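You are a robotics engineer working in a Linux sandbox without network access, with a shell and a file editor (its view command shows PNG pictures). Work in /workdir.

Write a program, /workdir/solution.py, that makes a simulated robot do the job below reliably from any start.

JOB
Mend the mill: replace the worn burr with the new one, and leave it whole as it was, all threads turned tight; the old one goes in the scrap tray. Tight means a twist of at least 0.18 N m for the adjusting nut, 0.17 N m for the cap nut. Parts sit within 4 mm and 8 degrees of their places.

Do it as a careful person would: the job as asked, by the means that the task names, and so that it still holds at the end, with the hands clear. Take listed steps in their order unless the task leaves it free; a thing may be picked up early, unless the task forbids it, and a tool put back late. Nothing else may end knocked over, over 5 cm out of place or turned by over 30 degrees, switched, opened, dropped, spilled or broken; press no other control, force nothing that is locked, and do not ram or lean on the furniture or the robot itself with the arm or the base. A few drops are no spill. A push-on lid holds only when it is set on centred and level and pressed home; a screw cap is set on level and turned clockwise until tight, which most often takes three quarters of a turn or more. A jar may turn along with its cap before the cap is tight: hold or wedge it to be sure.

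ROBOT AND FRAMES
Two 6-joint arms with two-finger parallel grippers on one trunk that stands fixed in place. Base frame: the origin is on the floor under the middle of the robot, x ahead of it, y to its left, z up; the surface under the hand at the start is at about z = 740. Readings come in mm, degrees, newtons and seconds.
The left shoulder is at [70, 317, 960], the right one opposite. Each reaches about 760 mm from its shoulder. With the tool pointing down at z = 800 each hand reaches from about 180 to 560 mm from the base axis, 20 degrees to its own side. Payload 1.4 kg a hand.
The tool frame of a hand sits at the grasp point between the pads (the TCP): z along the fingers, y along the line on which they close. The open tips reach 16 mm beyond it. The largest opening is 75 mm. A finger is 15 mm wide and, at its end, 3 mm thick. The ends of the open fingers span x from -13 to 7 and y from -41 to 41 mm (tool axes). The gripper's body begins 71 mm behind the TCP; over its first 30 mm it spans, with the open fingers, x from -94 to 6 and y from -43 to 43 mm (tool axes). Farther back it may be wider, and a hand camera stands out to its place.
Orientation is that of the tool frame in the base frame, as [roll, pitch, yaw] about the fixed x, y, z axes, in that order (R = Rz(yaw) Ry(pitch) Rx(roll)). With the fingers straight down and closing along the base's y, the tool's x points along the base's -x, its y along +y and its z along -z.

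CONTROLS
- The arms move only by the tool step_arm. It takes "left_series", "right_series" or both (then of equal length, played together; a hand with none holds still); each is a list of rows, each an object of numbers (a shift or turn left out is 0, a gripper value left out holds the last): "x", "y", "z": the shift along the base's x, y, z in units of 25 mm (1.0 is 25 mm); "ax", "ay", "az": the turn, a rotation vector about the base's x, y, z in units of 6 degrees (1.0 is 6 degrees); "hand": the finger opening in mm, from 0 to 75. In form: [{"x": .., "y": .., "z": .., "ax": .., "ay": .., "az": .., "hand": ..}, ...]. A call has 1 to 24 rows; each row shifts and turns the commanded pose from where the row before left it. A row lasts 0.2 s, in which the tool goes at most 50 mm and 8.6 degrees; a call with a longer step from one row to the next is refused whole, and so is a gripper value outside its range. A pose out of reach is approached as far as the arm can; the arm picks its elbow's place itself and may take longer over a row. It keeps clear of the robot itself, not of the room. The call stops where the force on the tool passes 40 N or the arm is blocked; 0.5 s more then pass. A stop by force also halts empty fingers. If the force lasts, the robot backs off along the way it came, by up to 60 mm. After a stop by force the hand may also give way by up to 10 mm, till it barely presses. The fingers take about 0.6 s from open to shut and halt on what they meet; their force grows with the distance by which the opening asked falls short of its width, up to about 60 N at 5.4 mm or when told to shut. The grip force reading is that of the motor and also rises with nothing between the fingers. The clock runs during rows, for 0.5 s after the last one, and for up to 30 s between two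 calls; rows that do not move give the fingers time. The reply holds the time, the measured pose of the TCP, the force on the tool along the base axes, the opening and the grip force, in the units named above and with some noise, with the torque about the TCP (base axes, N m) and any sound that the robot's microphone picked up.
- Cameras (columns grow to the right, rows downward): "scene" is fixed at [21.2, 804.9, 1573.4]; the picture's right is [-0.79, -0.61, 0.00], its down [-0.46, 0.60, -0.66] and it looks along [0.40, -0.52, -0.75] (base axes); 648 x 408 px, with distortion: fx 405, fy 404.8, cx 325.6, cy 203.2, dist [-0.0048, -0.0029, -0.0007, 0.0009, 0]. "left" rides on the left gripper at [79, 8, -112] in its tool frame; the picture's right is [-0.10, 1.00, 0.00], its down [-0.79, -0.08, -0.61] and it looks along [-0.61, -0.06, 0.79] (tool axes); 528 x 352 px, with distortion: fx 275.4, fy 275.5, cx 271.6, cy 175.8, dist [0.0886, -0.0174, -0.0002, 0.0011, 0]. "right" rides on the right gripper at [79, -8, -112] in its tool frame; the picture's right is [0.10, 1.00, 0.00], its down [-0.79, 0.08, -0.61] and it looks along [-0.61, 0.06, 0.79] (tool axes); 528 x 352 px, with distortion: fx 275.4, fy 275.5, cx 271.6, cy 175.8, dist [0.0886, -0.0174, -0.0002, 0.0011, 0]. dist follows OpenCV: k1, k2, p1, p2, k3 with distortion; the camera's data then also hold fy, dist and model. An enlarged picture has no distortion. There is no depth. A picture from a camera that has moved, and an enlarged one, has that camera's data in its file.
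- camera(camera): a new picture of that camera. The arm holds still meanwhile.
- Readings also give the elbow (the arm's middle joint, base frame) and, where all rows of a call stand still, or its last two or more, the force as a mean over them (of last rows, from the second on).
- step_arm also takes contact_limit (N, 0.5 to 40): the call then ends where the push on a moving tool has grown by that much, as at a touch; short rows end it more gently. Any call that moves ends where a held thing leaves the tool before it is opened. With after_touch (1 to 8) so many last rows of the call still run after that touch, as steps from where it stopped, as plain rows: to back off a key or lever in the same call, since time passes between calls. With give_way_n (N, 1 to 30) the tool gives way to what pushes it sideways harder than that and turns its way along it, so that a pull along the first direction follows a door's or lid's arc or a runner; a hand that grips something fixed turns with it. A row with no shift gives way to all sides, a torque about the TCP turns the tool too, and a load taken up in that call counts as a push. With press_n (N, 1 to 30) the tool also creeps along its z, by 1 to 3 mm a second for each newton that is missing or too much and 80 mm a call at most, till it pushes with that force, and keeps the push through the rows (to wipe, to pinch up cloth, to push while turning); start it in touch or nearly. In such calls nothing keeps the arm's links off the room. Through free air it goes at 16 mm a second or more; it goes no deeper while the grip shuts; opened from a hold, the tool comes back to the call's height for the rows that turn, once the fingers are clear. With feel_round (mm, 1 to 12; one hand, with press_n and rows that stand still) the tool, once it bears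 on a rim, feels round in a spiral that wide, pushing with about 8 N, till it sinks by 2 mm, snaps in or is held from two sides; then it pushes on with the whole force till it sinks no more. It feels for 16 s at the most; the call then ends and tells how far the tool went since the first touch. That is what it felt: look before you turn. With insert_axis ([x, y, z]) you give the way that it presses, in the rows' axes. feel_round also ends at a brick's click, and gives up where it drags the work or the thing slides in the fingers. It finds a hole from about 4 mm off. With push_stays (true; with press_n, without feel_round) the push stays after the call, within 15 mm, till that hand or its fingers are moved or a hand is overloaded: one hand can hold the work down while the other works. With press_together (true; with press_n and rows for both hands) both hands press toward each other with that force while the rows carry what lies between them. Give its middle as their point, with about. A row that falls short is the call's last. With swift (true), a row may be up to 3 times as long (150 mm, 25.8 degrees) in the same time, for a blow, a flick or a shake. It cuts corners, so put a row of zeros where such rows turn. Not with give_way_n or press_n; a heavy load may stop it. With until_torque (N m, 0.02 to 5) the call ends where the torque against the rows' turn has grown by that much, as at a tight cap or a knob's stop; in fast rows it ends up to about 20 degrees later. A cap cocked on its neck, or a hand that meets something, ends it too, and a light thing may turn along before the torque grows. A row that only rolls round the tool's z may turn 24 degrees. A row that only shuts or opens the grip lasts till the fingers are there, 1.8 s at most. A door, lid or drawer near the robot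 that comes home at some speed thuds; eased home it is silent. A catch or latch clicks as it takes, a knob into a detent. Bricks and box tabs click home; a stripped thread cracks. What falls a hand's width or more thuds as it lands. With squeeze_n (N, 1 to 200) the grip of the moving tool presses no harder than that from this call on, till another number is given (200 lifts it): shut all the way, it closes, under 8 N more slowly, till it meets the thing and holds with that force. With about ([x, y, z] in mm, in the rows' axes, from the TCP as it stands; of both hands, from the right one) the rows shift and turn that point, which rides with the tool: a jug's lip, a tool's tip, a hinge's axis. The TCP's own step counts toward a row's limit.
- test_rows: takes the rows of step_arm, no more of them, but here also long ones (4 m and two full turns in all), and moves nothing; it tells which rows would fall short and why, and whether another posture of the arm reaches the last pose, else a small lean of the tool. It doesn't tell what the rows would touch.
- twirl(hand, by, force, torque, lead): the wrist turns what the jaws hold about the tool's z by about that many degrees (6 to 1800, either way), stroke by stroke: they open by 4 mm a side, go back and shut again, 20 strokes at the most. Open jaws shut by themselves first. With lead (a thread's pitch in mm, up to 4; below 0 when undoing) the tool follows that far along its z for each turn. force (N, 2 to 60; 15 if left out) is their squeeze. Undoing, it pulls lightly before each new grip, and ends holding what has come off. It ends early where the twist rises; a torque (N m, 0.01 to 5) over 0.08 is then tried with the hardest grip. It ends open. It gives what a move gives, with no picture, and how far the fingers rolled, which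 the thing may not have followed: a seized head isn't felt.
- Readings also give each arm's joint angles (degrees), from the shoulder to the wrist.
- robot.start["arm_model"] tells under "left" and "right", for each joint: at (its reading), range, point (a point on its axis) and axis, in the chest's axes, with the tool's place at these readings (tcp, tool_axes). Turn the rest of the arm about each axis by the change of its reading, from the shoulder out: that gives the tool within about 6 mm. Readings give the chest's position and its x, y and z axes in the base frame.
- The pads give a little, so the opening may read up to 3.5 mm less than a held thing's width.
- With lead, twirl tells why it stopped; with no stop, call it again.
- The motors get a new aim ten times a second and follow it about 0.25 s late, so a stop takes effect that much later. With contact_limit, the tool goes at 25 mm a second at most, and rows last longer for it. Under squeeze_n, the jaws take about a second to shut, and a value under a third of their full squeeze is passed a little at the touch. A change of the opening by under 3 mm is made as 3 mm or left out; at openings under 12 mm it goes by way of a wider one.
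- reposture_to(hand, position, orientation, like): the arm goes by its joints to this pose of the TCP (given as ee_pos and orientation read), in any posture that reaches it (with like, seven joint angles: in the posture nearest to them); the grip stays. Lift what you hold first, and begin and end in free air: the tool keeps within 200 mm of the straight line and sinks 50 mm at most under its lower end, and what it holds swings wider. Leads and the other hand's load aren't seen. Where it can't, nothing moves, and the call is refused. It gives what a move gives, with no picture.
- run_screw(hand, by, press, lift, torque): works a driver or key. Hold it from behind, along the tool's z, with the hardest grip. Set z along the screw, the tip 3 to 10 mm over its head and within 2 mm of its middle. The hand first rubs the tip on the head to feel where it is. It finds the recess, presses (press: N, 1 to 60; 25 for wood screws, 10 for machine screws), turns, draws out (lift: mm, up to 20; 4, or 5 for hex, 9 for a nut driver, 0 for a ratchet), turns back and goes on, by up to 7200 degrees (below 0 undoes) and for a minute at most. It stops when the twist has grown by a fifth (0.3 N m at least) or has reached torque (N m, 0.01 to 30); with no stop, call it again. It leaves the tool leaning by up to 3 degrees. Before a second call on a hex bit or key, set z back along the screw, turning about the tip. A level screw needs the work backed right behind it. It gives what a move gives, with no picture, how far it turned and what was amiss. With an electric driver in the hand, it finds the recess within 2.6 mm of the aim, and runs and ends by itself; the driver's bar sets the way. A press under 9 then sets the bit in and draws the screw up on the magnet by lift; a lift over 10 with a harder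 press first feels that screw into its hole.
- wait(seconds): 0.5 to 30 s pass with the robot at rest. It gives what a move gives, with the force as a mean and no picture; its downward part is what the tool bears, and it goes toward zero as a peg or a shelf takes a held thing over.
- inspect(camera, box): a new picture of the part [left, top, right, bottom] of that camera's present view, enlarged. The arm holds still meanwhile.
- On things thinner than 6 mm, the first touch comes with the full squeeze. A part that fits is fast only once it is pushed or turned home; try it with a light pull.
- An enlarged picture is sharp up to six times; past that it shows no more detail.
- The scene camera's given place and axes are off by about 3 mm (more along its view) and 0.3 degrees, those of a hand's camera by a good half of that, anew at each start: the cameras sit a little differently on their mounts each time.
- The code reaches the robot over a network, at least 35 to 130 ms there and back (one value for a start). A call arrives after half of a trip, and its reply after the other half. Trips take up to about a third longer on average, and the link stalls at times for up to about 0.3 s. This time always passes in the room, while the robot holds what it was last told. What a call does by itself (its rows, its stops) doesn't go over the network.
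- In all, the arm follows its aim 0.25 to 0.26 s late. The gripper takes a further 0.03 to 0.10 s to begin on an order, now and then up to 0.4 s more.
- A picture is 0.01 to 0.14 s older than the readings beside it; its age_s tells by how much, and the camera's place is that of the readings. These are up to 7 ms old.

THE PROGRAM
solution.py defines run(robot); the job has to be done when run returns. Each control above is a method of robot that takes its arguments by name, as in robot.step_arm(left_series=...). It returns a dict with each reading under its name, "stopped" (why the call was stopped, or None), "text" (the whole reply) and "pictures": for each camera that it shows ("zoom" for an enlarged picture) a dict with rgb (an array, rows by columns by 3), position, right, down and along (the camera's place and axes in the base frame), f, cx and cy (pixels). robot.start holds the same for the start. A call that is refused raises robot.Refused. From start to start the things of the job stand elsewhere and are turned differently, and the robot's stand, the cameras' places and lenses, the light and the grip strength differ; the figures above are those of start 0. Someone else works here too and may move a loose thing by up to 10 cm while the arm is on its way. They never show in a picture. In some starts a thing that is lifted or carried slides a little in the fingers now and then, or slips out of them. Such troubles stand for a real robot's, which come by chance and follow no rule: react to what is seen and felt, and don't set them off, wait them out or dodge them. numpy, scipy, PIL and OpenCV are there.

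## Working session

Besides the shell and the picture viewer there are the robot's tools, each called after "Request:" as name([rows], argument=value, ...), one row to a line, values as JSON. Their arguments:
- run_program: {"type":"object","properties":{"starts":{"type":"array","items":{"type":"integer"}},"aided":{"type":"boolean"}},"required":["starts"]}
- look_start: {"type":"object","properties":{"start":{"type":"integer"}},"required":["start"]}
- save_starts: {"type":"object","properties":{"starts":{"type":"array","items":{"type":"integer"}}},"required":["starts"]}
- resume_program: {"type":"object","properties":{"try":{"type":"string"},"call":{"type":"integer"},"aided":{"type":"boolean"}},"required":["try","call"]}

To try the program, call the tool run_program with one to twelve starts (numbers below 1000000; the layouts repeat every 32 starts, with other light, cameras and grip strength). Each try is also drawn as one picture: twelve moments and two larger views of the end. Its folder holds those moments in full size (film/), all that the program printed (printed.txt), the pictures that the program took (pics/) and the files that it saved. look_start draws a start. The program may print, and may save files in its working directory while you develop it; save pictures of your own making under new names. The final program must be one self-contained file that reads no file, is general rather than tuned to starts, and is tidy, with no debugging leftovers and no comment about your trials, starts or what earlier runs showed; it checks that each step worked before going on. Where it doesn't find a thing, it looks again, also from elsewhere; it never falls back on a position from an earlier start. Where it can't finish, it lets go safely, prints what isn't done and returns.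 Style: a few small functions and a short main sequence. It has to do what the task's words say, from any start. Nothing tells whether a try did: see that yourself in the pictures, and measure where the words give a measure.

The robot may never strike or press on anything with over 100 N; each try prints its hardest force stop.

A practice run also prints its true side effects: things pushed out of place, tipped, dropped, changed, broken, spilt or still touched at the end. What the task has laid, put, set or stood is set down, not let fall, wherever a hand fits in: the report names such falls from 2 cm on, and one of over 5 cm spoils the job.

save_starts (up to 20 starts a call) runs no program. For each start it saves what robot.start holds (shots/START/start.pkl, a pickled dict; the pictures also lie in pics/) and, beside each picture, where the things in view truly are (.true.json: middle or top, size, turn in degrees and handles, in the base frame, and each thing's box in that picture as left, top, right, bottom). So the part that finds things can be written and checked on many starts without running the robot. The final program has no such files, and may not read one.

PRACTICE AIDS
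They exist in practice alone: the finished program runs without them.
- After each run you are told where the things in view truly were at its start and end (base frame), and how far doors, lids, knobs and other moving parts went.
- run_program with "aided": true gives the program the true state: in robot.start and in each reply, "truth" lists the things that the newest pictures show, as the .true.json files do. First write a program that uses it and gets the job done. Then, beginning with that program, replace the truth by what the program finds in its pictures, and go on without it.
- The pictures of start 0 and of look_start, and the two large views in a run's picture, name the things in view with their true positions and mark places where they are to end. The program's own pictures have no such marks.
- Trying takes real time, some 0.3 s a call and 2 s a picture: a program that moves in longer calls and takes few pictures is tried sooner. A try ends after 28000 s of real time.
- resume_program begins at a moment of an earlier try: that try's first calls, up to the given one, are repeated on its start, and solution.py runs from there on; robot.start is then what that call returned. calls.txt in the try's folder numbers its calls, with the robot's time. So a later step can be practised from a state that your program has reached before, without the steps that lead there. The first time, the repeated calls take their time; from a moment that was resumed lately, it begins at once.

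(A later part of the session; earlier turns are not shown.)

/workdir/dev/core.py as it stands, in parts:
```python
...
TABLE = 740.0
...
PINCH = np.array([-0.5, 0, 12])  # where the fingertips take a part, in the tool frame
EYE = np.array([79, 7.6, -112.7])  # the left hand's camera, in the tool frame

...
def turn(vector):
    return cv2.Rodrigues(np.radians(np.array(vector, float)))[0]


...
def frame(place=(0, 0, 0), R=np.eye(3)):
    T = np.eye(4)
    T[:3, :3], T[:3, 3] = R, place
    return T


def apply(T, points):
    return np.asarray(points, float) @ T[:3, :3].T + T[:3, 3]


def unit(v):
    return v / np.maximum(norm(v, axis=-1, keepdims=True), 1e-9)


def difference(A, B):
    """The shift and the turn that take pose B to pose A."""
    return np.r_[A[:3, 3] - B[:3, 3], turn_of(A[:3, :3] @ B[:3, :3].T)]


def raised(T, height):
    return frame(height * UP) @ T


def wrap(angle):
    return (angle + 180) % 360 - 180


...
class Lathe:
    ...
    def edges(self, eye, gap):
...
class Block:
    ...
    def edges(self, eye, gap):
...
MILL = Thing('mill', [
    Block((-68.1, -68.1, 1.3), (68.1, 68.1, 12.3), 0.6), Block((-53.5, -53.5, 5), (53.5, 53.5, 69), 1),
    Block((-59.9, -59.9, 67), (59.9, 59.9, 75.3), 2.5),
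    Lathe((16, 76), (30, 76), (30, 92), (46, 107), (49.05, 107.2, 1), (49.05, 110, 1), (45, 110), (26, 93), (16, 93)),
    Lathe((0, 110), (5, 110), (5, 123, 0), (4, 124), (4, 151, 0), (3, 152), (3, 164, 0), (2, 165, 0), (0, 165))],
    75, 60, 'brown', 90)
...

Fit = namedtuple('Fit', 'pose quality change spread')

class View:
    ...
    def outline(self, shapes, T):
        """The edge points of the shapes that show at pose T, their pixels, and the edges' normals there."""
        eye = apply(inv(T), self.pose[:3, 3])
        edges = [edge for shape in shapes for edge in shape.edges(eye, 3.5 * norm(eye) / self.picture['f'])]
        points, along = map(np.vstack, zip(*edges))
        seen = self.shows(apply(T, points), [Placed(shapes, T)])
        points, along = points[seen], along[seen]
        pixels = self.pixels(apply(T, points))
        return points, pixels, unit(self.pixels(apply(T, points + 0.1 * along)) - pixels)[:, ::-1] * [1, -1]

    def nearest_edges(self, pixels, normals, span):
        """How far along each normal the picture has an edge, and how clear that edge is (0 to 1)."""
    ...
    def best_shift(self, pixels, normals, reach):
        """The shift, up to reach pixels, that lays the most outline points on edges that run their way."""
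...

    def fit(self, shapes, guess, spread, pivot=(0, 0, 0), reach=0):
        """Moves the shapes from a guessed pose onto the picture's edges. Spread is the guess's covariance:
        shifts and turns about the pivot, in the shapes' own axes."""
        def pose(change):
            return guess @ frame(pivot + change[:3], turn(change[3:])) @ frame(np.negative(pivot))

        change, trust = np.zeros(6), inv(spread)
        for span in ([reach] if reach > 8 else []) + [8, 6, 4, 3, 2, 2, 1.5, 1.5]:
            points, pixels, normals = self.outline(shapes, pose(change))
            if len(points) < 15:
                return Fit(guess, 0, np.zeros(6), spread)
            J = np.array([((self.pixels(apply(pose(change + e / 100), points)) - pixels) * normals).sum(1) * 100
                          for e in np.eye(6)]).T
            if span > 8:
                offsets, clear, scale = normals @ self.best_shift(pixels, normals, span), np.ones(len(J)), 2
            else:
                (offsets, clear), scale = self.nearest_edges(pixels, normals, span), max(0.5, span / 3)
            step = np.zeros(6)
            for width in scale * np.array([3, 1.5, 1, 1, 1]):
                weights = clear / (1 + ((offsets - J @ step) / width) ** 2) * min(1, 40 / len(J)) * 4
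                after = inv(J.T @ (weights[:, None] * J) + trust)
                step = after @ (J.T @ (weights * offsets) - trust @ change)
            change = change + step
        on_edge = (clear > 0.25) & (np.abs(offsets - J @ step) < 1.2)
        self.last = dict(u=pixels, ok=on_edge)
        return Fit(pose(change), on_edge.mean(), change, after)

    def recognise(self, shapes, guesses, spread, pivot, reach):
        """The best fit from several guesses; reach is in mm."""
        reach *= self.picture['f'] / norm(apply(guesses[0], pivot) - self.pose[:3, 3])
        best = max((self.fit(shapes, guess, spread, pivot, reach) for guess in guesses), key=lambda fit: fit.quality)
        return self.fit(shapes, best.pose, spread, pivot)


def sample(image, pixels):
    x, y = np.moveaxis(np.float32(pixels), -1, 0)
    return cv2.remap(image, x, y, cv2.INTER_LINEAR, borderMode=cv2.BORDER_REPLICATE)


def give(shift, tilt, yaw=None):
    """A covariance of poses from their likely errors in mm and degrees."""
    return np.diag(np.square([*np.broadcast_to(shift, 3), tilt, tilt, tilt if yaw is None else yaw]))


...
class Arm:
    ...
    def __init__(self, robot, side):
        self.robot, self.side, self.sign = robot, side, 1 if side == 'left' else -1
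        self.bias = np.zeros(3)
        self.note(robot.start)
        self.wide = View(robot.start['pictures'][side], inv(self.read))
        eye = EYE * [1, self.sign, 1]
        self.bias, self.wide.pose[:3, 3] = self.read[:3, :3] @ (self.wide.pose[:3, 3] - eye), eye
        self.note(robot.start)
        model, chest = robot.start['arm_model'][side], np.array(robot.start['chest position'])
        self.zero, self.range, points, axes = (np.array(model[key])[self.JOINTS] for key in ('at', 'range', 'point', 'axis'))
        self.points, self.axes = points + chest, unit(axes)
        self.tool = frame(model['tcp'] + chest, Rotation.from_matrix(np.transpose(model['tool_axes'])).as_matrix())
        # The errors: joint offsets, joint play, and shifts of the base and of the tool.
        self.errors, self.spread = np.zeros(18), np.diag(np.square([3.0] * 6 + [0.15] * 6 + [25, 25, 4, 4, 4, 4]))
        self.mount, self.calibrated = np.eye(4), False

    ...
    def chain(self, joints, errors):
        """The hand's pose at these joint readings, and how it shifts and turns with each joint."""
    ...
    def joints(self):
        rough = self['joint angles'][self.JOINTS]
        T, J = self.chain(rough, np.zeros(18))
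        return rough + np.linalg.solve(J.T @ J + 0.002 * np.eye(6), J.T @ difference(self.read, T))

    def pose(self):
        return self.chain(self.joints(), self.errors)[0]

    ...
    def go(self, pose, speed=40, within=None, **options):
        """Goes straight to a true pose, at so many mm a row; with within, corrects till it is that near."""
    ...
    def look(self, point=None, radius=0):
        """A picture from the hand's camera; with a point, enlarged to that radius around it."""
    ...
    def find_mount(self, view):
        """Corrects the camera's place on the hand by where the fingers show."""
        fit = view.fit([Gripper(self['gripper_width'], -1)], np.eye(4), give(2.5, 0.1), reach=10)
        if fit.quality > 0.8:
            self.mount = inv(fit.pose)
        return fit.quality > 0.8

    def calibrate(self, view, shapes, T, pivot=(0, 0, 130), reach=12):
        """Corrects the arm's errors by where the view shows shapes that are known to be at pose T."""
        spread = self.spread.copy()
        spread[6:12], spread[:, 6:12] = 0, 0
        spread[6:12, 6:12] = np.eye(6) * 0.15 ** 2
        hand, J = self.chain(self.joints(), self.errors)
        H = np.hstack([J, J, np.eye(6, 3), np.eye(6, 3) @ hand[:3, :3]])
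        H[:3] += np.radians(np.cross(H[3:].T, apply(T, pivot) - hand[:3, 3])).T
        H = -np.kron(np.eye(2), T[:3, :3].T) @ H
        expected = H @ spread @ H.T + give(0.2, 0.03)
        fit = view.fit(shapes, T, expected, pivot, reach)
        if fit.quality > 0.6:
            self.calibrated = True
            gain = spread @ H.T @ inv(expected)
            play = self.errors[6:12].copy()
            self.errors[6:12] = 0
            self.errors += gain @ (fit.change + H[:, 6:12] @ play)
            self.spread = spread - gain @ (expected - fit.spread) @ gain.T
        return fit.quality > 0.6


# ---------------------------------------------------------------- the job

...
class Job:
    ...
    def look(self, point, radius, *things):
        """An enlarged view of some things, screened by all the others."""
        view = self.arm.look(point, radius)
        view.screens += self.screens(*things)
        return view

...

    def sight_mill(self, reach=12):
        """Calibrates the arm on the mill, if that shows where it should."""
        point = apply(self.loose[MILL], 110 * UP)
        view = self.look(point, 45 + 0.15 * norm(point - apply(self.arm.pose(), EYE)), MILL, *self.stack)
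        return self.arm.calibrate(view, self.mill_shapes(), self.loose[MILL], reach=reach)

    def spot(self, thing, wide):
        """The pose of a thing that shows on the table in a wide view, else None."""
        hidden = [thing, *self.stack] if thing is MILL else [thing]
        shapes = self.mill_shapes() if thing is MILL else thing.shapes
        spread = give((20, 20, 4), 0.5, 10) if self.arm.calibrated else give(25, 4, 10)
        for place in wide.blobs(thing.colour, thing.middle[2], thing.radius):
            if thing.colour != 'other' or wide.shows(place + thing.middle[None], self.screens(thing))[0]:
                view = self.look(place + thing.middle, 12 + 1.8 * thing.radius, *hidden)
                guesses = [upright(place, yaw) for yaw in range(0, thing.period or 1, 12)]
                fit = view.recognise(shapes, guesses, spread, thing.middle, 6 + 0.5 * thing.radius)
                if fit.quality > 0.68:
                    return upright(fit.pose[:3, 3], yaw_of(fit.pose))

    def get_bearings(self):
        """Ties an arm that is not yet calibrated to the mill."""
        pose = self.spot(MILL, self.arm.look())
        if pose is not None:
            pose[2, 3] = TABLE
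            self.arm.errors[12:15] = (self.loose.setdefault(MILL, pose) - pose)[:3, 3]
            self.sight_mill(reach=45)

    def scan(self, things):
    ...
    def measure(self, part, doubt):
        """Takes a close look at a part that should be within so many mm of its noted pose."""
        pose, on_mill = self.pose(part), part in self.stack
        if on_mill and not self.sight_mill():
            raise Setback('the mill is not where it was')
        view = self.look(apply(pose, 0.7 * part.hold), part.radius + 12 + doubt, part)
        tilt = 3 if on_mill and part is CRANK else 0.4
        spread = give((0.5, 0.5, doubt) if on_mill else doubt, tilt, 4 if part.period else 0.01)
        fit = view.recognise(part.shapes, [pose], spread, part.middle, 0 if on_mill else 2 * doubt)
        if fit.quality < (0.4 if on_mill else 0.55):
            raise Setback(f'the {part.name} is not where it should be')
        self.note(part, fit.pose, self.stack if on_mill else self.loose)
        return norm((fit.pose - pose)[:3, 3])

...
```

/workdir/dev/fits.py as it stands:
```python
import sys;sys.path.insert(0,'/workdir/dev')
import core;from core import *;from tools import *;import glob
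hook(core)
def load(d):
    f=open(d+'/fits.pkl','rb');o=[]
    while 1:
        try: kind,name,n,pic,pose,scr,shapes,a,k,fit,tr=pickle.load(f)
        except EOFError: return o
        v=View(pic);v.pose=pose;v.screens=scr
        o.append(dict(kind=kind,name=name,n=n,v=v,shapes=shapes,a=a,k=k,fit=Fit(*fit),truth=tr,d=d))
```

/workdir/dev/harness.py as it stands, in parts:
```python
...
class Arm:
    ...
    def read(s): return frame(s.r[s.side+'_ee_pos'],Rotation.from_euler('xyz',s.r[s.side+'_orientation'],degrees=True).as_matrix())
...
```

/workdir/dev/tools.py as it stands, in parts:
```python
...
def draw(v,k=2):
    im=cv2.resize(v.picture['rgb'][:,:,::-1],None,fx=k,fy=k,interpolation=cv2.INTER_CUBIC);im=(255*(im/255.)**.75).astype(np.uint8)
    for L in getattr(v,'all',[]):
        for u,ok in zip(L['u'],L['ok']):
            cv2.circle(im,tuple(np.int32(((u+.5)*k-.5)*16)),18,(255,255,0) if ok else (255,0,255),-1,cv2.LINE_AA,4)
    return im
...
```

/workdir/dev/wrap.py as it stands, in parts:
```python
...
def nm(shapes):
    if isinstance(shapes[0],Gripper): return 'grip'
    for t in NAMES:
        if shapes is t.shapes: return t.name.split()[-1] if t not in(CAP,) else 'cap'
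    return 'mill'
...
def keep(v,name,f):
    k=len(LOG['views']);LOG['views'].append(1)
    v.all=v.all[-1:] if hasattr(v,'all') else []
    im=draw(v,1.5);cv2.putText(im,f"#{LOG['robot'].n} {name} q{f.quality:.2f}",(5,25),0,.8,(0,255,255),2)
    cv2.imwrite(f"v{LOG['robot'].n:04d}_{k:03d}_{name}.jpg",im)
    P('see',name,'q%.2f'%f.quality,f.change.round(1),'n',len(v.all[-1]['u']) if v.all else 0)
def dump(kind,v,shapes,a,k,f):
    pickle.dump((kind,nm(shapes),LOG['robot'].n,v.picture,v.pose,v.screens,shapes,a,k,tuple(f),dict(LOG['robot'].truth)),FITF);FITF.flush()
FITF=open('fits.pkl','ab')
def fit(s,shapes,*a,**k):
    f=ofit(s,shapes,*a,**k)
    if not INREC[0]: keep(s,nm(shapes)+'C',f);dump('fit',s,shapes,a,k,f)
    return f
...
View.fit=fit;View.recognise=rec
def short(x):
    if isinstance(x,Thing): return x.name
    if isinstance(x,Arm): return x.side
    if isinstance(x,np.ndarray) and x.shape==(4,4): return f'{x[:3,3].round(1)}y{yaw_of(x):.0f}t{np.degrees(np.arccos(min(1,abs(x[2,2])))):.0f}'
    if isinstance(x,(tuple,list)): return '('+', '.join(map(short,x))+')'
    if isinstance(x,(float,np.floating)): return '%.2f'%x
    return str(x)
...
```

View /tmp/m.png

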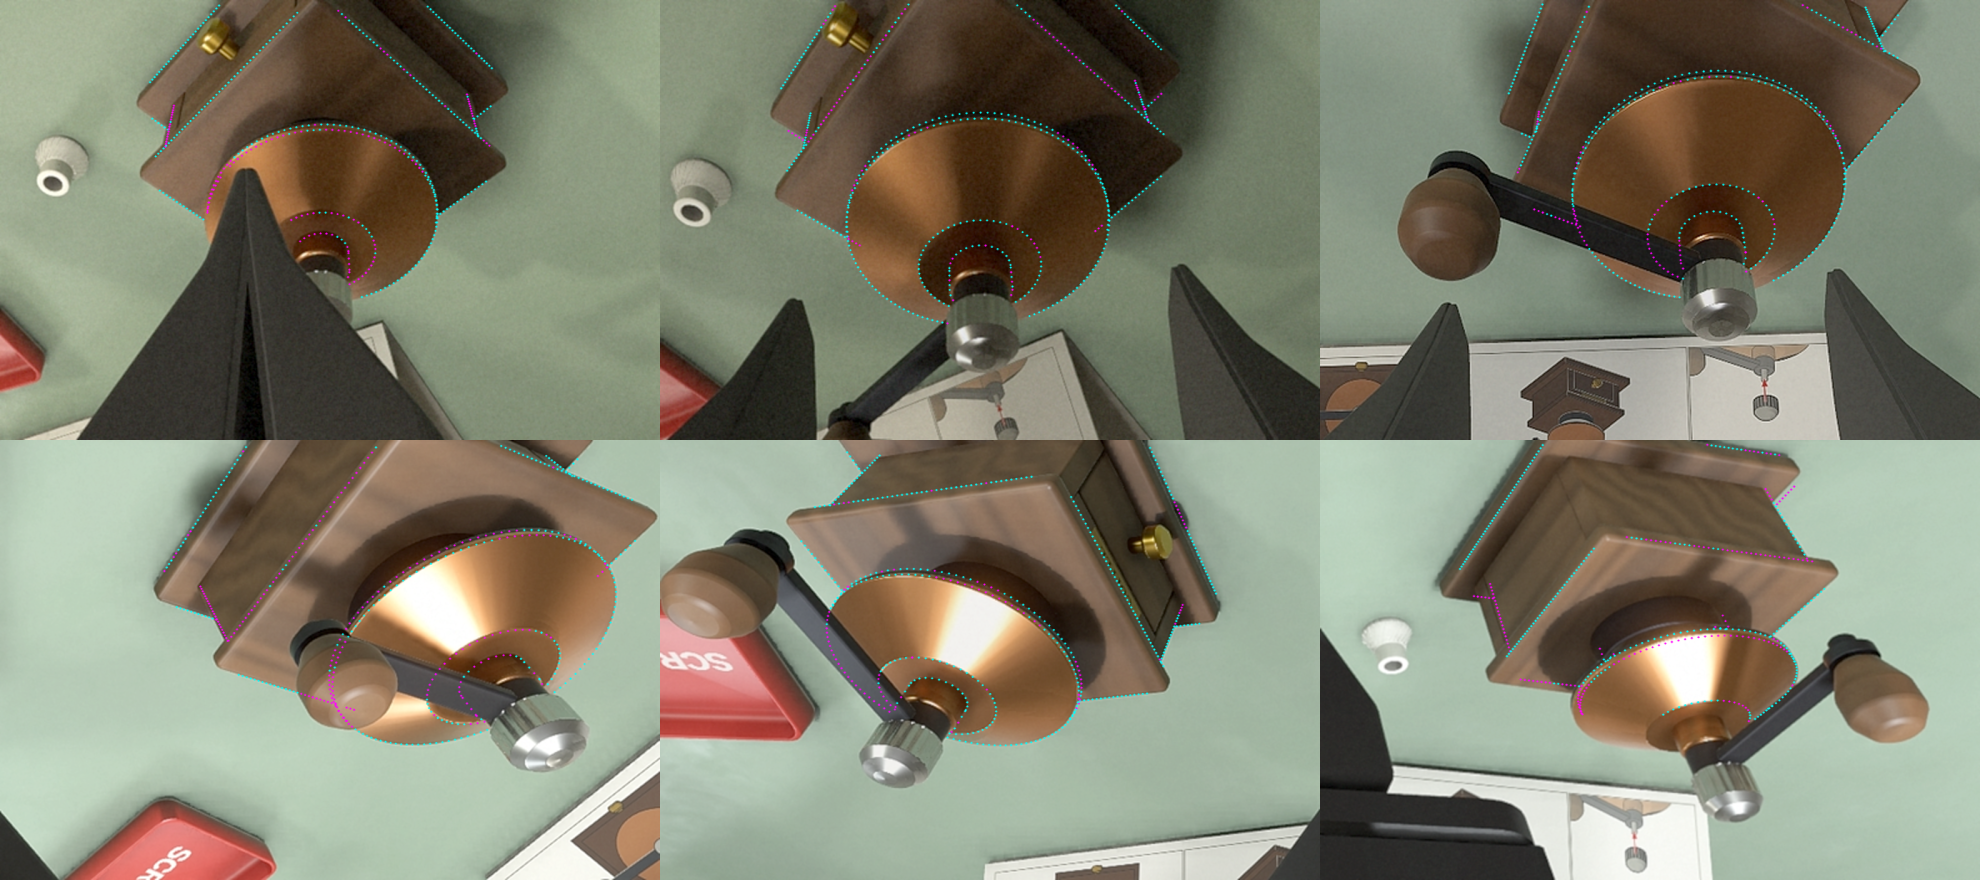

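```bash
cd /workdir; python3 - <<'E'
s=open('dev/core.py').read()
a=s.index("        change, trust = np.zeros(6), inv(spread)\n");b=s.index("    def recognise(")
s=s[:a]+'''        change, trust = np.zeros(6), inv(spread)
        for k, span in enumerate([reach, *SPANS]):
            points, pixels, normals = self.outline(shapes, pose(change))
            if len(points) < 15:
                return Fit(guess, 0, np.zeros(6), spread)
            J = np.array([((self.pixels(apply(pose(change + e / 100), points)) - pixels) * normals).sum(1) * 100
                          for e in np.eye(6)]).T
            if k:
                (offsets, clear), scale = self.nearest_edges(pixels, normals, span), max(0.5, span / 3)
            else:
                offsets, clear, scale = normals @ self.best_shift(pixels, normals, span), np.ones(len(J)), 2
            step = np.zeros(6)
            for width in scale * np.array([3, 1.5, 1, 1, 1]):
                weights = clear / (1 + ((offsets - J @ step) / width) ** 2) * min(1, 40 / len(J)) * 4
                after = inv(J.T @ (weights[:, None] * J) + trust)
                step = after @ (J.T @ (weights * offsets) - trust @ change)
            change = change + step
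        on_edge = (clear > 0.25) & (np.abs(offsets - J @ step) < 1.2)
        self.last = dict(u=pixels, ok=on_edge, score=np.mean(clear * np.exp(-(offsets - J @ step) ** 2)))
        return Fit(pose(change), on_edge.mean(), change, after)

'''+s[b:]
s=s.replace("Fit = namedtuple(","SPANS = [8, 6, 4, 3, 2, 2, 1.5, 1.5]\nFit = namedtuple(")
open('dev/core.py','w').write(s)
E
cat > /tmp/a.py <<'E'
import sys;sys.path.insert(0,'/workdir/dev')
from fits import *
rng=np.random.default_rng(0);R=[]
k=int(sys.argv[1])
for s in(14,0,12,3,9,16)[k::2]:
  for e in load(f'/workdir/runs/027_start{s}'):
    if e['name']=='mill' and e['fit'].quality>0.38:
        v=e['v'];piv=np.array([0,0,100.]);best=(-1,None);T=e['fit'].pose;t=time.time()
        for i in range(24):
            core.SPANS=[[8,6,4,3,2,2,1.5,1.5],[20,14,10,8,6,4,3,2,2,1.5,1.5]][i%2]
            w=rng.normal(size=6)*[2,2,2,1.5,1.5,1.5]*(i>1)
            v.all=[];f=v.fit(e['shapes'],T@frame(piv+w[:3],turn(w[3:]))@frame(-piv),give(20,5),piv)
            if f.quality and v.last['score']>best[0]: best=(v.last['score'],f,v.last);T=f.pose
        v.all=[best[2]];e['ref']=best[1].pose;e['score']=best[0];R.append(e)
        print(s,e['n'],'%.2f -> %.2f sc %.2f'%(e['fit'].quality,best[1].quality,best[0]),len(best[2]['u']),difference(T@frame(piv),e['fit'].pose@frame(piv)).round(1),'%.0fs'%(time.time()-t),flush=True)
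pickle.dump(R,open(f'/tmp/ref{k}.pkl','wb'))
E
export OMP_NUM_THREADS=1; (python3 /tmp/a.py 0 >/tmp/o0 2>&1 & python3 /tmp/a.py 1 >/tmp/o1 2>&1; wait); cat /tmp/o0 /tmp/o1
```

```text
14 9 0.72 -> 0.71 sc 0.50 340 [ 0.1  0.  -0.1 -0.   0.   0. ] 9s
14 10 0.57 -> 0.67 sc 0.47 418 [ 2.  -0.4 -1.3  0.6  1.   0.9] 10s
14 13 0.70 -> 0.70 sc 0.56 335 [-0. -0.  0.  0. -0. -0.] 8s
14 14 0.65 -> 0.65 sc 0.48 379 [-0.4  0.1  0.4 -0.1 -0.2 -0.1] 9s
14 15 0.65 -> 0.68 sc 0.49 361 [-0.5  0.1  0.4 -0.2 -0.3 -0.3] 7s
14 20 0.64 -> 0.80 sc 0.58 426 [-2.   1.8  2.5  0.4  0.6  0.8] 11s
14 23 1.00 -> 1.00 sc 0.91 21 [ 1.2 -0.5 -0.4  0.3  0.4  0.3] 3s
14 30 0.52 -> 0.80 sc 0.52 451 [ -4.2 -10.7   5.6  -0.1  -0.7  -4.2] 15s
14 33 0.57 -> 0.63 sc 0.53 173 [ 20.1   0.7 -13.9   1.4   2.6   0.8] 8s
14 36 0.55 -> 0.57 sc 0.48 136 [13.7  0.8 -8.9  1.   1.7  1.7] 18s
14 45 0.66 -> 0.74 sc 0.50 479 [-1.2  0.7  1.3 -0.   0.   0.4] 12s
12 9 0.75 -> 0.80 sc 0.59 220 [ 7.2 -1.8 -9.7  1.2 -2.   0.6] 6s
12 10 0.74 -> 0.76 sc 0.57 262 [-0.8  0.2  1.5 -1.6 -0.3 -0.8] 10s
12 11 0.74 -> 0.74 sc 0.54 252 [ 6.4 -1.2 -8.   0.7 -2.   0.7] 15s
12 17 0.44 -> 0.69 sc 0.48 445 [-0.9  0.5 -0.1 -1.  -1.3 -0.2] 22s
12 24 0.52 -> 0.80 sc 0.54 459 [ 1.1 -0.7 -1.2  0.7 -1.1  0.2] 18s
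12 39 0.72 -> 0.74 sc 0.51 365 [-0.  0. -0.  0. -0. -0.] 14s
12 40 0.60 -> 0.71 sc 0.50 386 [-13.5 -26.4  15.9   0.8  -2.   -1.8] 15s
12 46 0.74 -> 0.78 sc 0.71 87 [-39.7 -15.9  19.6  -5.   -4.7  -9.9] 5s
12 47 0.44 -> 0.60 sc 0.45 53 [ 23.6  57.4 -35.  -14.8 -28.1 -35.8] 11s
9 9 0.83 -> 0.83 sc 0.59 409 [ 0. -0.  0. -0.  0. -0.] 11s
9 10 0.84 -> 0.84 sc 0.60 423 [-0.  0.  0. -0. -0.  0.] 12s
9 11 0.85 -> 0.86 sc 0.61 422 [-0.  0.  0.  0. -0.  0.] 10s
9 15 0.73 -> 0.75 sc 0.57 209 [-1.7 -1.4 -4.5 -1.9 -2.1  0.4] 11s
9 33 0.80 -> 0.80 sc 0.56 431 [-0. -0.  0.  0. -0. -0.] 10s
9 34 0.74 -> 0.70 sc 0.50 499 [ 0.7  1.2 -1.1  0.9 -0.7  0.4] 11s
9 35 0.78 -> 0.78 sc 0.50 486 [-0.1 -0.1  0.2  0.1  0.   0. ] 11s
9 39 0.71 -> 0.72 sc 0.50 471 [ 0.3  0.1 -0.3  0.5  0.2 -0.3] 11s
9 42 0.80 -> 0.76 sc 0.59 165 [  9.9  12.7 -15.9  -5.7   2.9  -1.3] 4s
9 50 0.74 -> 0.81 sc 0.57 449 [ 0.2 -0.  -0.1  0.5  0.   0.1] 14s
0 9 0.72 -> 0.72 sc 0.50 398 [-0. -0.  0.  0. -0.  0.] 9s
0 10 0.77 -> 0.78 sc 0.52 453 [ 0. -0.  0. -0.  0.  0.] 9s
0 11 0.77 -> 0.76 sc 0.52 461 [ 0.  0. -0.  0. -0.  0.] 11s
0 19 0.54 -> 0.71 sc 0.48 261 [ 11.7  -3.  -11.6  -1.2  -0.8  -1.2] 10s
0 22 0.59 -> 0.84 sc 0.64 240 [-18.9   4.1  11.2   0.4  -0.7  -0.4] 6s
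0 29 0.81 -> 0.80 sc 0.59 276 [ 0.  0. -0.  0.  0.  0.] 9s
0 30 0.51 -> 0.59 sc 0.39 177 [ 6.5  2.2  8.7  8.2 -7.9  6.8] 8s
0 43 0.39 -> 0.80 sc 0.53 430 [-6.8  3.1  7.8  0.3  0.3 -0.1] 14s
0 47 0.61 -> 0.67 sc 0.47 457 [-0.2  0.1  0.2 -0.  -0.1 -0.1] 16s
3 9 0.67 -> 0.70 sc 0.53 264 [-3.   2.2  1.6 -1.3 -1.8 -0.2] 8s
3 10 0.39 -> 0.43 sc 0.30 264 [-1.4  1.5  1.7  0.3 -0.5  0.1] 10s
3 11 0.48 -> 0.61 sc 0.45 166 [ 5.4  7.4 -6.6 -3.6 -2.6 -5.3] 8s
3 14 0.73 -> 0.73 sc 0.56 391 [-0.  0.  0. -0. -0.  0.] 6s
3 15 0.73 -> 0.73 sc 0.54 448 [ 0. -0. -0. -0. -0. -0.] 8s
3 16 0.72 -> 0.76 sc 0.54 466 [ 0.  -0.  -0.  -0.2 -0.  -0.2] 13s
3 23 0.78 -> 0.85 sc 0.57 349 [-0.3  0.3  0.8  0.1  0.7 -0.3] 16s
3 34 0.74 -> 0.74 sc 0.52 423 [-0.  0. -0.  0. -0. -0.] 23s
3 35 0.75 -> 0.75 sc 0.52 461 [ 0.   0.  -0.   0.  -0.   0.1] 12s
3 36 0.75 -> 0.75 sc 0.52 461 [-0.2 -0.4  0.3 -0.  -0.   0.1] 15s
3 39 0.61 -> 0.83 sc 0.68 126 [-0.4  3.   1.8  1.   0.7 -0.5] 15s
3 53 0.77 -> 0.82 sc 0.55 456 [ 0.2 -0.1 -0.2 -0.3  0.1 -0.2] 12s
16 9 0.74 -> 0.74 sc 0.54 340 [-0.  0.  0. -0. -0. -0.] 11s
16 10 0.68 -> 0.76 sc 0.49 394 [ 0.   0.3 -1.3  1.7  1.2  0.3] 10s
16 11 0.66 -> 0.74 sc 0.49 400 [-0.1  0.4 -1.1  1.7  1.2  0.2] 14s
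16 16 0.66 -> 0.68 sc 0.43 471 [-0.4 -0.   0.6  0.2 -0.1  0.3] 15s
16 19 0.80 -> 0.77 sc 0.55 334 [ 0.2 -0.   0.1  0.   0.3  0.1] 13s
16 29 0.55 -> 0.56 sc 0.42 427 [ 0.1 -0.3  0.   0.2  0.1  0.1] 12s
16 33 0.81 -> 0.79 sc 0.64 129 [ 0.1  0.  -0.   0.  -0.  -0. ] 10s
16 34 0.83 -> 0.83 sc 0.65 134 [-0.1 -0.1 -0.2  0.1 -0.2 -0.1] 14s
16 35 0.84 -> 0.85 sc 0.66 142 [-0.1 -0.1 -0.1  0.1 -0.1 -0. ] 10s
16 49 0.82 -> 0.82 sc 0.56 448 [ 0.  -0.  -0.1  0.3  0.2  0.1] 11s
```

```bash
cd /workdir; cat > /tmp/b.py <<'E'
import sys;sys.path.insert(0,'/workdir/dev')
from fits import *
R=pickle.load(open('/tmp/ref0.pkl','rb'))+pickle.load(open('/tmp/ref1.pkl','rb'))
V=[e['v'] for e in R if (int(e['d'].split('start')[1]),e['n']) in((12,39),(16,16),(9,35),(16,29))]
a=[draw(v,2) for v in V]
cv2.imwrite('/tmp/m.png',np.vstack([np.hstack(a[:2]),np.hstack(a[2:])]))
E
python3 /tmp/b.py
```

```text
(no output)
```

View /tmp/m.png

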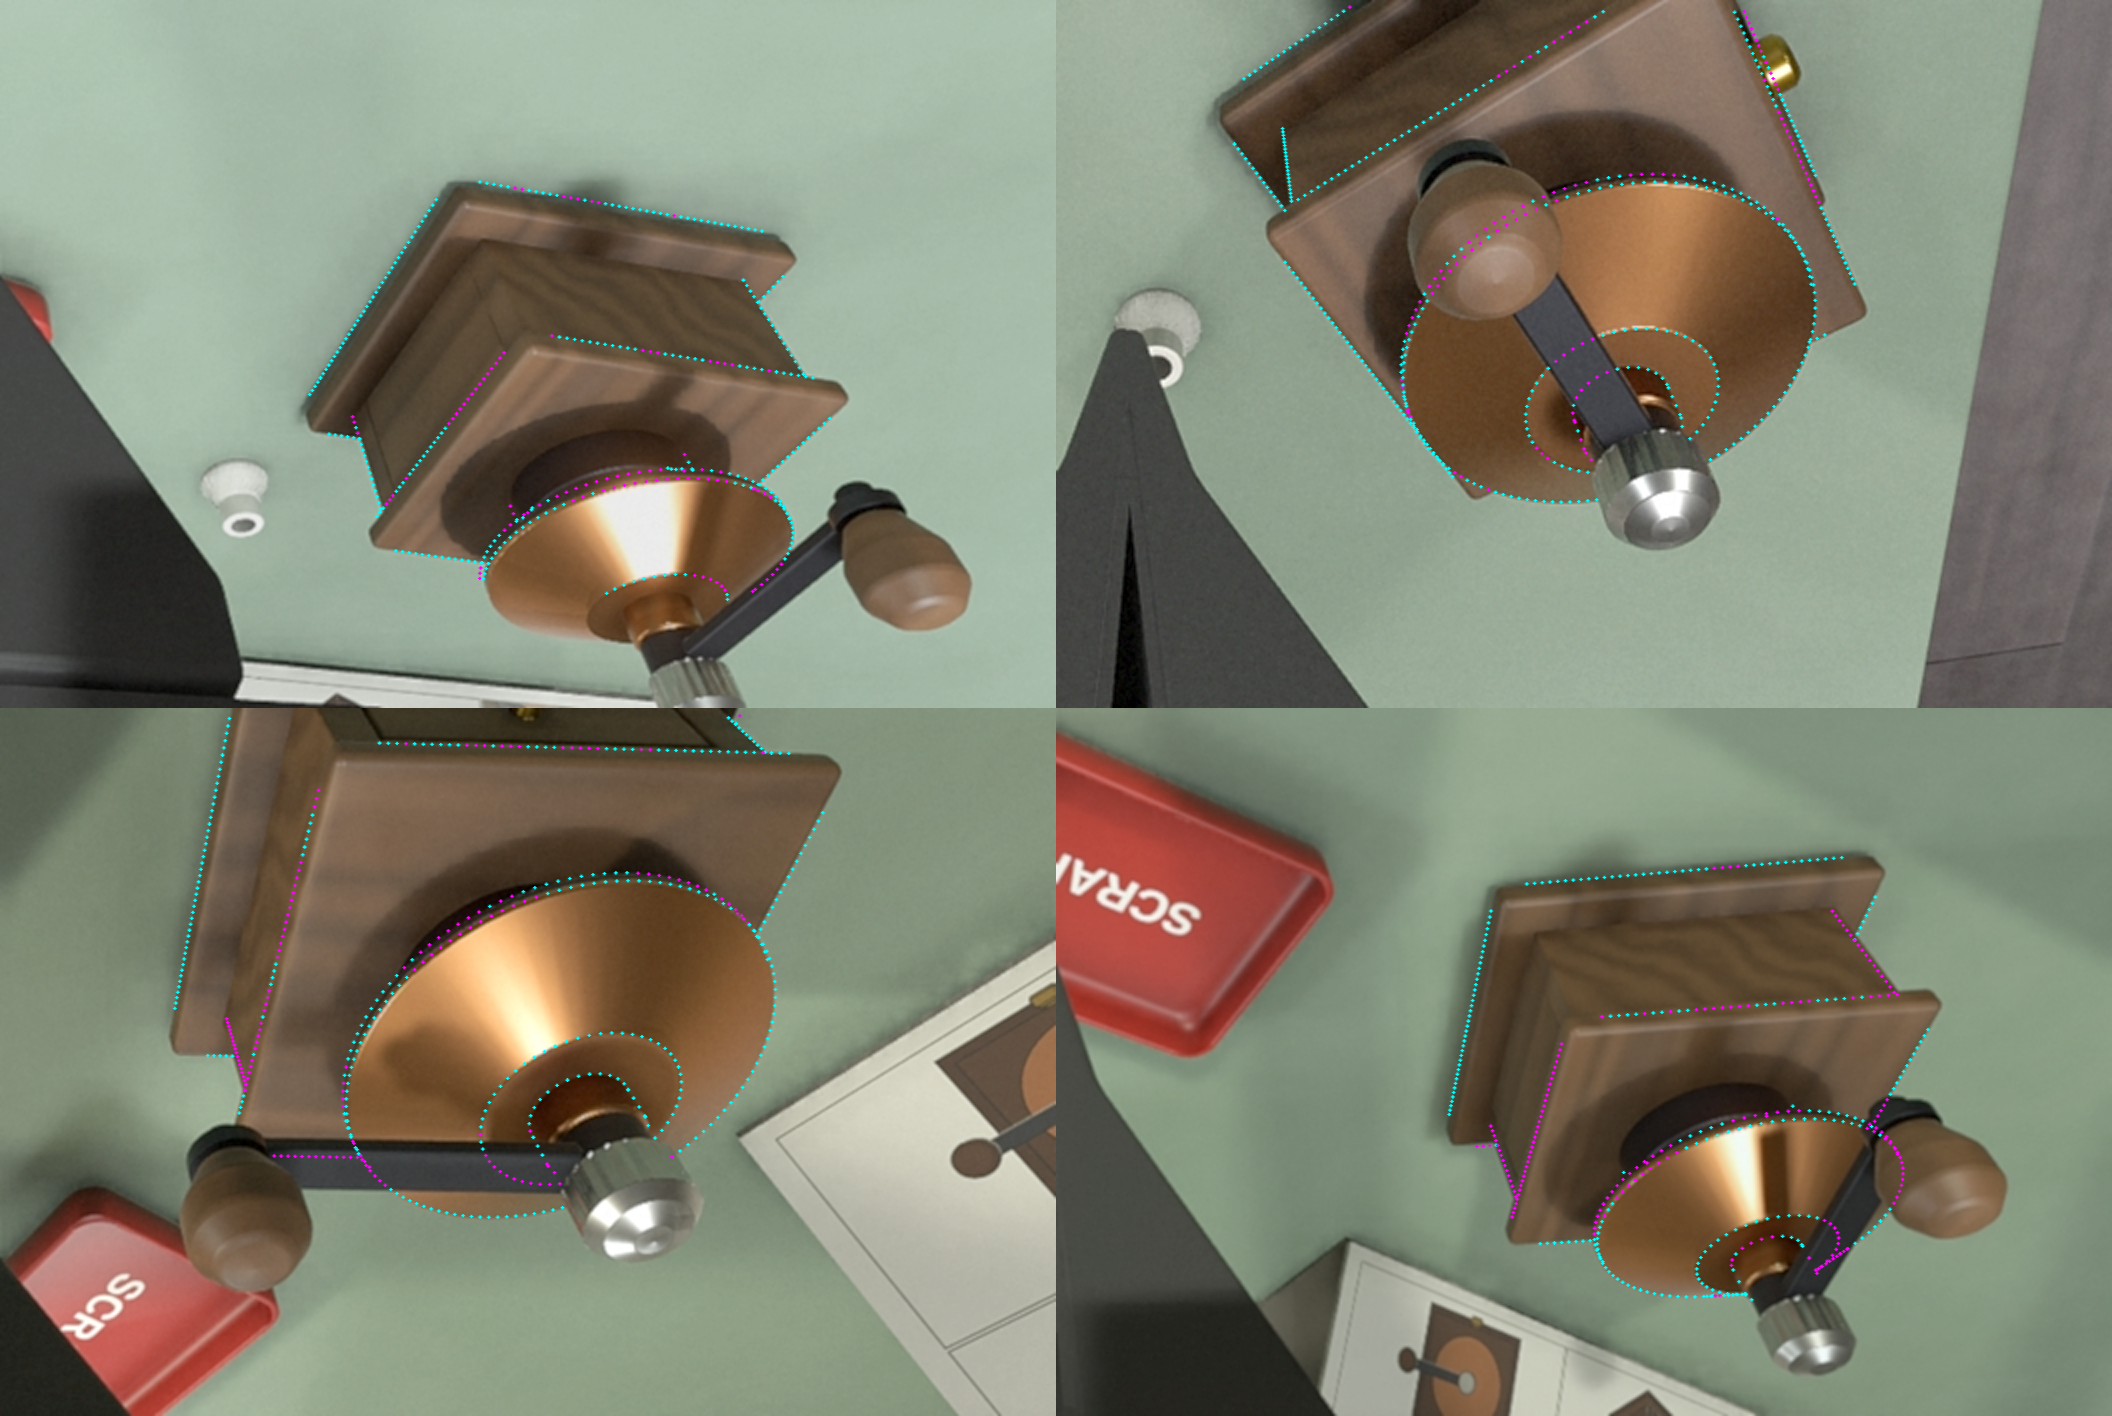

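```bash
cd /workdir; python3 - <<'E'
s=open('dev/core.py').read()
a=s.index("        change, trust = np.zeros(6), inv(spread)\n");b=s.index("    def recognise(")
s=s[:a]+'''        change, trust = np.zeros(6) if start is None else start, inv(spread)
        for spans in ([[0]] if reach else []) + SPANS:
            points, normals = self.outline(shapes, pose(change))
            if len(points) < 15:
                return Fit(guess, 0, np.zeros(6), spread)
            pixels = self.pixels(apply(pose(change), points))
            J = np.array([((self.pixels(apply(pose(change + e / 100), points)) - pixels) * normals).sum(1) * 100
                          for e in np.eye(6)]).T
            for span in spans:
                pixels = self.pixels(apply(pose(change), points))
                if span:
                    (offsets, clear), scale = self.nearest_edges(pixels, normals, span), max(0.5, span / 3)
                else:
                    offsets, clear, scale = normals @ self.best_shift(pixels, normals, reach), np.ones(len(J)), 2
                step = np.zeros(6)
                for width in scale * np.array([3, 1.5, 1, 1, 1]):
                    weights = clear / (1 + ((offsets - J @ step) / width) ** 2) * min(1, 40 / len(J)) * 4
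                    after = inv(J.T @ (weights[:, None] * J) + trust)
                    step = after @ (J.T @ (weights * offsets) - trust @ change)
                change = change + step
        on_edge = (clear > 0.25) & (np.abs(offsets - J @ step) < 1.2)
        self.last = dict(u=pixels, ok=on_edge, score=np.mean(clear * np.exp(-(offsets - J @ step) ** 2)))
        return Fit(pose(change), on_edge.mean(), change, after)

'''+s[b:]
s=s.replace("SPANS = [8, 6, 4, 3, 2, 2, 1.5, 1.5]","SPANS = [[8, 6], [4, 3, 2], [2, 1.5, 1.5]]")
s=s.replace("pivot=(0, 0, 0), reach=0):","pivot=(0, 0, 0), reach=0, start=None):")
s=s.replace('''        pixels = self.pixels(apply(T, points))
        return points, pixels, unit(self.pixels(apply(T, points + 0.1 * along)) - pixels)[:, ::-1] * [1, -1]''','''        return points, unit(self.pixels(apply(T, points + 0.1 * along)) - self.pixels(apply(T, points)))[:, ::-1] * [1, -1]''')
s=s.replace("that show at pose T, their pixels, and the edges' normals there.","that show at pose T, and the edges' normals in the picture.")
open('dev/core.py','w').write(s)
E
cat > /tmp/c.py <<'E'
import sys;sys.path.insert(0,'/workdir/dev')
from fits import *
R=pickle.load(open('/tmp/ref0.pkl','rb'))+pickle.load(open('/tmp/ref1.pkl','rb'))
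R=[e for e in R if len(e['v'].all[0]['u'])>300 and e['score']>.45]
piv=np.array([0,0,100.])
A=[[8,6],[4,3,2],[2,1.5,1.5]];B=[[20,14],[10,8,6],[4,3,2],[2,1.5,1.5]];C=[[30,24],[20,14],[10,8,6],[4,3,2],[2,1.5,1.5]];D=[[14,14,10],[10,8,6,6],[4,4,3,3,2],[2,2,1.5,1.5]]
cap=int(sys.argv[1])
for name,S in(('A',A),('B',B),('C',C),('D',D)):
  core.SPANS=S
  for lvl,(sd,rot) in enumerate(((5,1),(15,3.5))):
    rng=np.random.default_rng(1);E=[];t=time.time()
    for e in R:
        v=e['v'];sh=e['shapes']
        for p in sh:
            if isinstance(p,Placed) and p.pose[2,3]==153: p.shown=bool(cap)
        for i in range(3):
            w=rng.normal(size=6)*np.repeat([sd,rot],3);v.all=[]
            g=e['ref']@frame(piv+w[:3],turn(w[3:]))@frame(-piv)
            reach=(2.5*sd)*v.picture['f']/norm(apply(g,piv)-v.pose[:3,3])
            f=v.fit(sh,g,give(sd*1.2,rot*1.2),piv,reach)
            d=difference(f.pose@frame(piv),e['ref']@frame(piv));E.append((norm(d[:3]),norm(d[3:]),f.quality))
    E=np.array(E);ok=(E[:,0]<2.5)&(E[:,1]<1.2)
    print('cap',cap,name,lvl,len(E),'ok %.2f'%ok.mean(),'near %.2f'%((E[:,0]<6)&(E[:,1]<2.5)).mean(),'med',np.median(E,0),'q bad max',np.sort(E[(E[:,0]>6)|(E[:,1]>2.5),2])[-3:],'%.2fs'%((time.time()-t)/len(E)),flush=True)
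E
export OMP_NUM_THREADS=1; (python3 /tmp/c.py 0 >/tmp/o0 2>&1 & python3 /tmp/c.py 1 >/tmp/o1 2>&1; wait); cat /tmp/o0 /tmp/o1
```

```text
cap 0 A 0 114 ok 0.82 near 0.92 med [0.11 0.11 0.74] q bad max [0.57 0.59 0.62] 0.32s
cap 0 A 1 114 ok 0.35 near 0.47 med [3.72 1.81 0.62] q bad max [0.64 0.67 0.72] 0.27s
cap 0 B 0 114 ok 0.93 near 0.98 med [0.13 0.09 0.75] q bad max [0.56 0.56] 0.33s
cap 0 B 1 114 ok 0.78 near 0.85 med [0.06 0.04 0.74] q bad max [0.62 0.62 0.63] 0.33s
cap 0 C 0 114 ok 0.88 near 0.94 med [0.13 0.1  0.74] q bad max [0.56 0.56 0.62] 0.37s
cap 0 C 1 114 ok 0.84 near 0.89 med [0.06 0.04 0.74] q bad max [0.56 0.57 0.62] 0.39s
cap 0 D 0 114 ok 0.96 near 0.99 med [0.12 0.1  0.75] q bad max [0.55] 0.34s
cap 0 D 1 114 ok 0.74 near 0.80 med [0.07 0.05 0.74] q bad max [0.64 0.65 0.66] 0.35s
cap 1 A 0 114 ok 0.83 near 0.97 med [0.37 0.25 0.74] q bad max [0.52 0.54 0.58] 0.34s
cap 1 A 1 114 ok 0.37 near 0.48 med [4.2  1.71 0.61] q bad max [0.64 0.64 0.66] 0.28s
cap 1 B 0 114 ok 0.96 near 0.98 med [0.31 0.22 0.75] q bad max [0.61 0.62] 0.36s
cap 1 B 1 114 ok 0.78 near 0.85 med [0.36 0.26 0.74] q bad max [0.55 0.57 0.63] 0.36s
cap 1 C 0 114 ok 0.95 near 0.97 med [0.32 0.23 0.74] q bad max [0.61 0.61 0.61] 0.43s
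cap 1 C 1 114 ok 0.87 near 0.89 med [0.29 0.22 0.74] q bad max [0.61 0.63 0.63] 0.40s
cap 1 D 0 114 ok 0.92 near 0.97 med [0.32 0.22 0.75] q bad max [0.57 0.61 0.63] 0.38s
cap 1 D 1 114 ok 0.76 near 0.83 med [0.39 0.27 0.73] q bad max [0.6  0.62 0.63] 0.41s
```

```bash
cd /workdir; python3 - <<'E'
s=open('dev/core.py').read()
def rep(a,b,n=1):
    global s
    assert s.count(a)==n,(a,s.count(a))
    s=s.replace(a,b)
a=s.index("    def fit(");b=s.index("def sample(")
s=s[:a]+'''    def fit(self, shapes, guess, spread, pivot=(0, 0, 0), reach=0, change=np.zeros(6)):
        """Moves the shapes from a guessed pose, up to reach mm off, onto the picture's edges.
        Spread is the guess's covariance: shifts and turns about the pivot, in the shapes' own axes."""
        def pose(change):
            return guess @ frame(pivot + change[:3], turn(change[3:])) @ frame(np.negative(pivot))

        trust, reach = inv(spread), reach * self.picture['f'] / norm(apply(guess, pivot) - self.pose[:3, 3])
        for spans in ([0] * int(reach > 0), [20, 14] * int(len(shapes) > 3), [10, 8, 6], [4, 3, 2], [2, 1.5, 1.5]):
            points, normals = self.outline(shapes, pose(change))
            if len(points) < 15:
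                return Fit(guess, 0, 0, np.zeros(6), spread)
            pixels = self.pixels(apply(pose(change), points))
            J = np.array([((self.pixels(apply(pose(change + e / 100), points)) - pixels) * normals).sum(1) * 100
                          for e in np.eye(6)]).T
            for span in spans:
                pixels = self.pixels(apply(pose(change), points))
                if span:
                    (offsets, clear), scale = self.nearest_edges(pixels, normals, span), max(0.5, span / 3)
                else:
                    offsets, clear, scale = normals @ self.best_shift(pixels, normals, reach), np.ones(len(J)), 2
                step = np.zeros(6)
                for width in scale * np.array([3, 1.5, 1, 1, 1]):
                    weights = clear / (1 + ((offsets - J @ step) / width) ** 2) * min(1, 40 / len(J)) * 4
                    after = inv(J.T @ (weights[:, None] * J) + trust)
                    step = after @ (J.T @ (weights * offsets) - trust @ change)
                change = change + step
        on_edge = (clear > 0.25) & (np.abs(offsets - J @ step) < 1.2)
        self.last = dict(u=pixels, ok=on_edge)
        return Fit(pose(change), on_edge.mean(), on_edge.sum(), change, after)

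    def recognise(self, shapes, guesses, spread, pivot, reach):
        """The best fit from several guesses."""
        best = max((self.fit(shapes, guess, spread, pivot, reach) for guess in guesses), key=lambda fit: fit.quality)
        return max(best, self.fit(shapes, best.pose, spread, pivot), key=lambda fit: fit.quality)

    def refine(self, shapes, guess, spread, pivot, reach):
        """The fit from one guess; if that is poor, the best from several starts around it."""
        best = self.fit(shapes, guess, spread, pivot, reach)
        for start in np.random.default_rng(0).multivariate_normal(np.zeros(6), spread, 5):
            if best.quality < 0.74 and best.count:
                best = max(best, self.fit(shapes, guess, spread, pivot, reach, start), key=lambda fit: fit.quality)
        return best


'''+s[b:]
rep("SPANS = [[8, 6], [4, 3, 2], [2, 1.5, 1.5]]\n","")
rep("'pose quality change spread'","'pose quality count change spread'")
rep("give(2.5, 0.1), reach=10)","give(2.5, 0.1), reach=5)")
a=s.index("    def calibrate(");b=s.index("# ---------------------------------------------------------------- the job")
s=s[:a]+'''    def calibrate(self, view, shapes, T, pivot=(0, 0, 130)):
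        """Corrects the arm's errors by where the view shows shapes that are known to be at pose T."""
        spread = self.spread.copy()
        spread[6:12], spread[:, 6:12] = 0, 0
        spread[6:12, 6:12] = np.eye(6) * PLAY ** 2
        hand, J = self.chain(self.joints(), self.errors)
        H = np.hstack([J, J, np.eye(6, 3), np.eye(6, 3) @ hand[:3, :3]])
        H[:3] += np.radians(np.cross(H[3:].T, apply(T, pivot) - hand[:3, 3])).T
        H = -np.kron(np.eye(2), T[:3, :3].T) @ H
        far = norm(apply(T, pivot) - view.pose[:3, 3]) > 230
        expected = H @ spread @ H.T + (give(3, 1) if far else give(0.2, 0.03))
        fit = view.refine(shapes, T, expected, pivot, min(45, 3 * np.sqrt(expected.diagonal().max())))
        if fit.quality < 0.62 or fit.count < 110:
            return False
        gain = spread @ H.T @ inv(expected)
        play, self.errors[6:12] = self.errors[6:12].copy(), 0
        self.errors += gain @ (fit.change + H[:, 6:12] @ play)
        self.spread = spread - gain @ (expected - fit.spread) @ gain.T
        self.calibrated = True
        return True


'''+s[b:]
rep("[3.0] * 6 + [0.15] * 6 +","[3.0] * 6 + [PLAY] * 6 +")
rep("EYE = np.array","PLAY = 0.2  # degrees by which a joint's error changes from one pose to another\nEYE = np.array")
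rep("def sight_mill(self, reach=12):","def sight_mill(self):")
rep(", self.loose[MILL], reach=reach)",", self.loose[MILL])")
import re
s=re.sub(r"sight_mill\((reach=)?\d+\)","sight_mill()",s)
rep('''        pose = self.spot(MILL, self.arm.look())
        if pose is not None:
            pose[2, 3] = TABLE
            self.arm.errors[12:15] = (self.loose.setdefault(MILL, pose) - pose)[:3, 3]
            self.sight_mill()
''','''        pose, first = self.spot(MILL, self.arm.look()), MILL not in self.loose
        if pose is not None:
            self.loose.setdefault(MILL, raised(pose, TABLE - pose[2, 3]))
            self.arm.errors[12:14] = (self.loose[MILL] - pose)[:2, 3]
            if not self.sight_mill():
                self.arm.errors[12:14] = 0
                if first:
                    del self.loose[MILL]
''')
rep("if fit.quality > 0.68:\n","if fit.quality > 0.65 and fit.count > 40 + 1.5 * thing.radius:\n")
open('dev/core.py','w').write(s)
w=open('dev/wrap.py').read()
a=w.index("def fit(s,shapes");b=w.index("def short(")
w=w[:a]+'''def spy(name,tag):
    old=getattr(View,name)
    def g(s,shapes,*a,**k):
        INREC[0]+=1
        try: f=old(s,shapes,*a,**k)
        finally: INREC[0]-=1
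        if name=='fit' and s.last: s.last['fit']=f
        if not INREC[0]:
            s.all=[L for L in getattr(s,'all',[]) if L.get('fit') is f]
            keep(s,nm(shapes)+tag,f);dump(name,s,shapes,a,k,f)
        return f
    setattr(View,name,g)
spy('fit','F');spy('recognise','');spy('refine','C')
'''+w[b:]
w=w.replace("    v.all=v.all[-1:] if hasattr(v,'all') else []\n","")
open('dev/wrap.py','w').write(w)
E
cat > solution.py <<'E'
import sys;sys.path.insert(0,'/workdir/dev')
from wrap import *
def run(robot): go(robot)
E
grep -n "sight_mill(" dev/core.py; cat > dev/lg.sh <<'E'
#!/bin/bash
# condensed log: lg.sh run
cut -c1-${2:-150} /workdir/runs/$1/log.txt
E
chmod +x dev/lg.sh
```

```text
626:    def sight_mill(self):
651:            if not self.sight_mill():
662:        self.sight_mill()
706:            if self.sight_mill():
716:        if on_mill and not self.sight_mill():
907:            if not (self.sight_mill() and self.check_grip(part)):
910:            self.sight_mill()
1014:            self.sight_mill()
```

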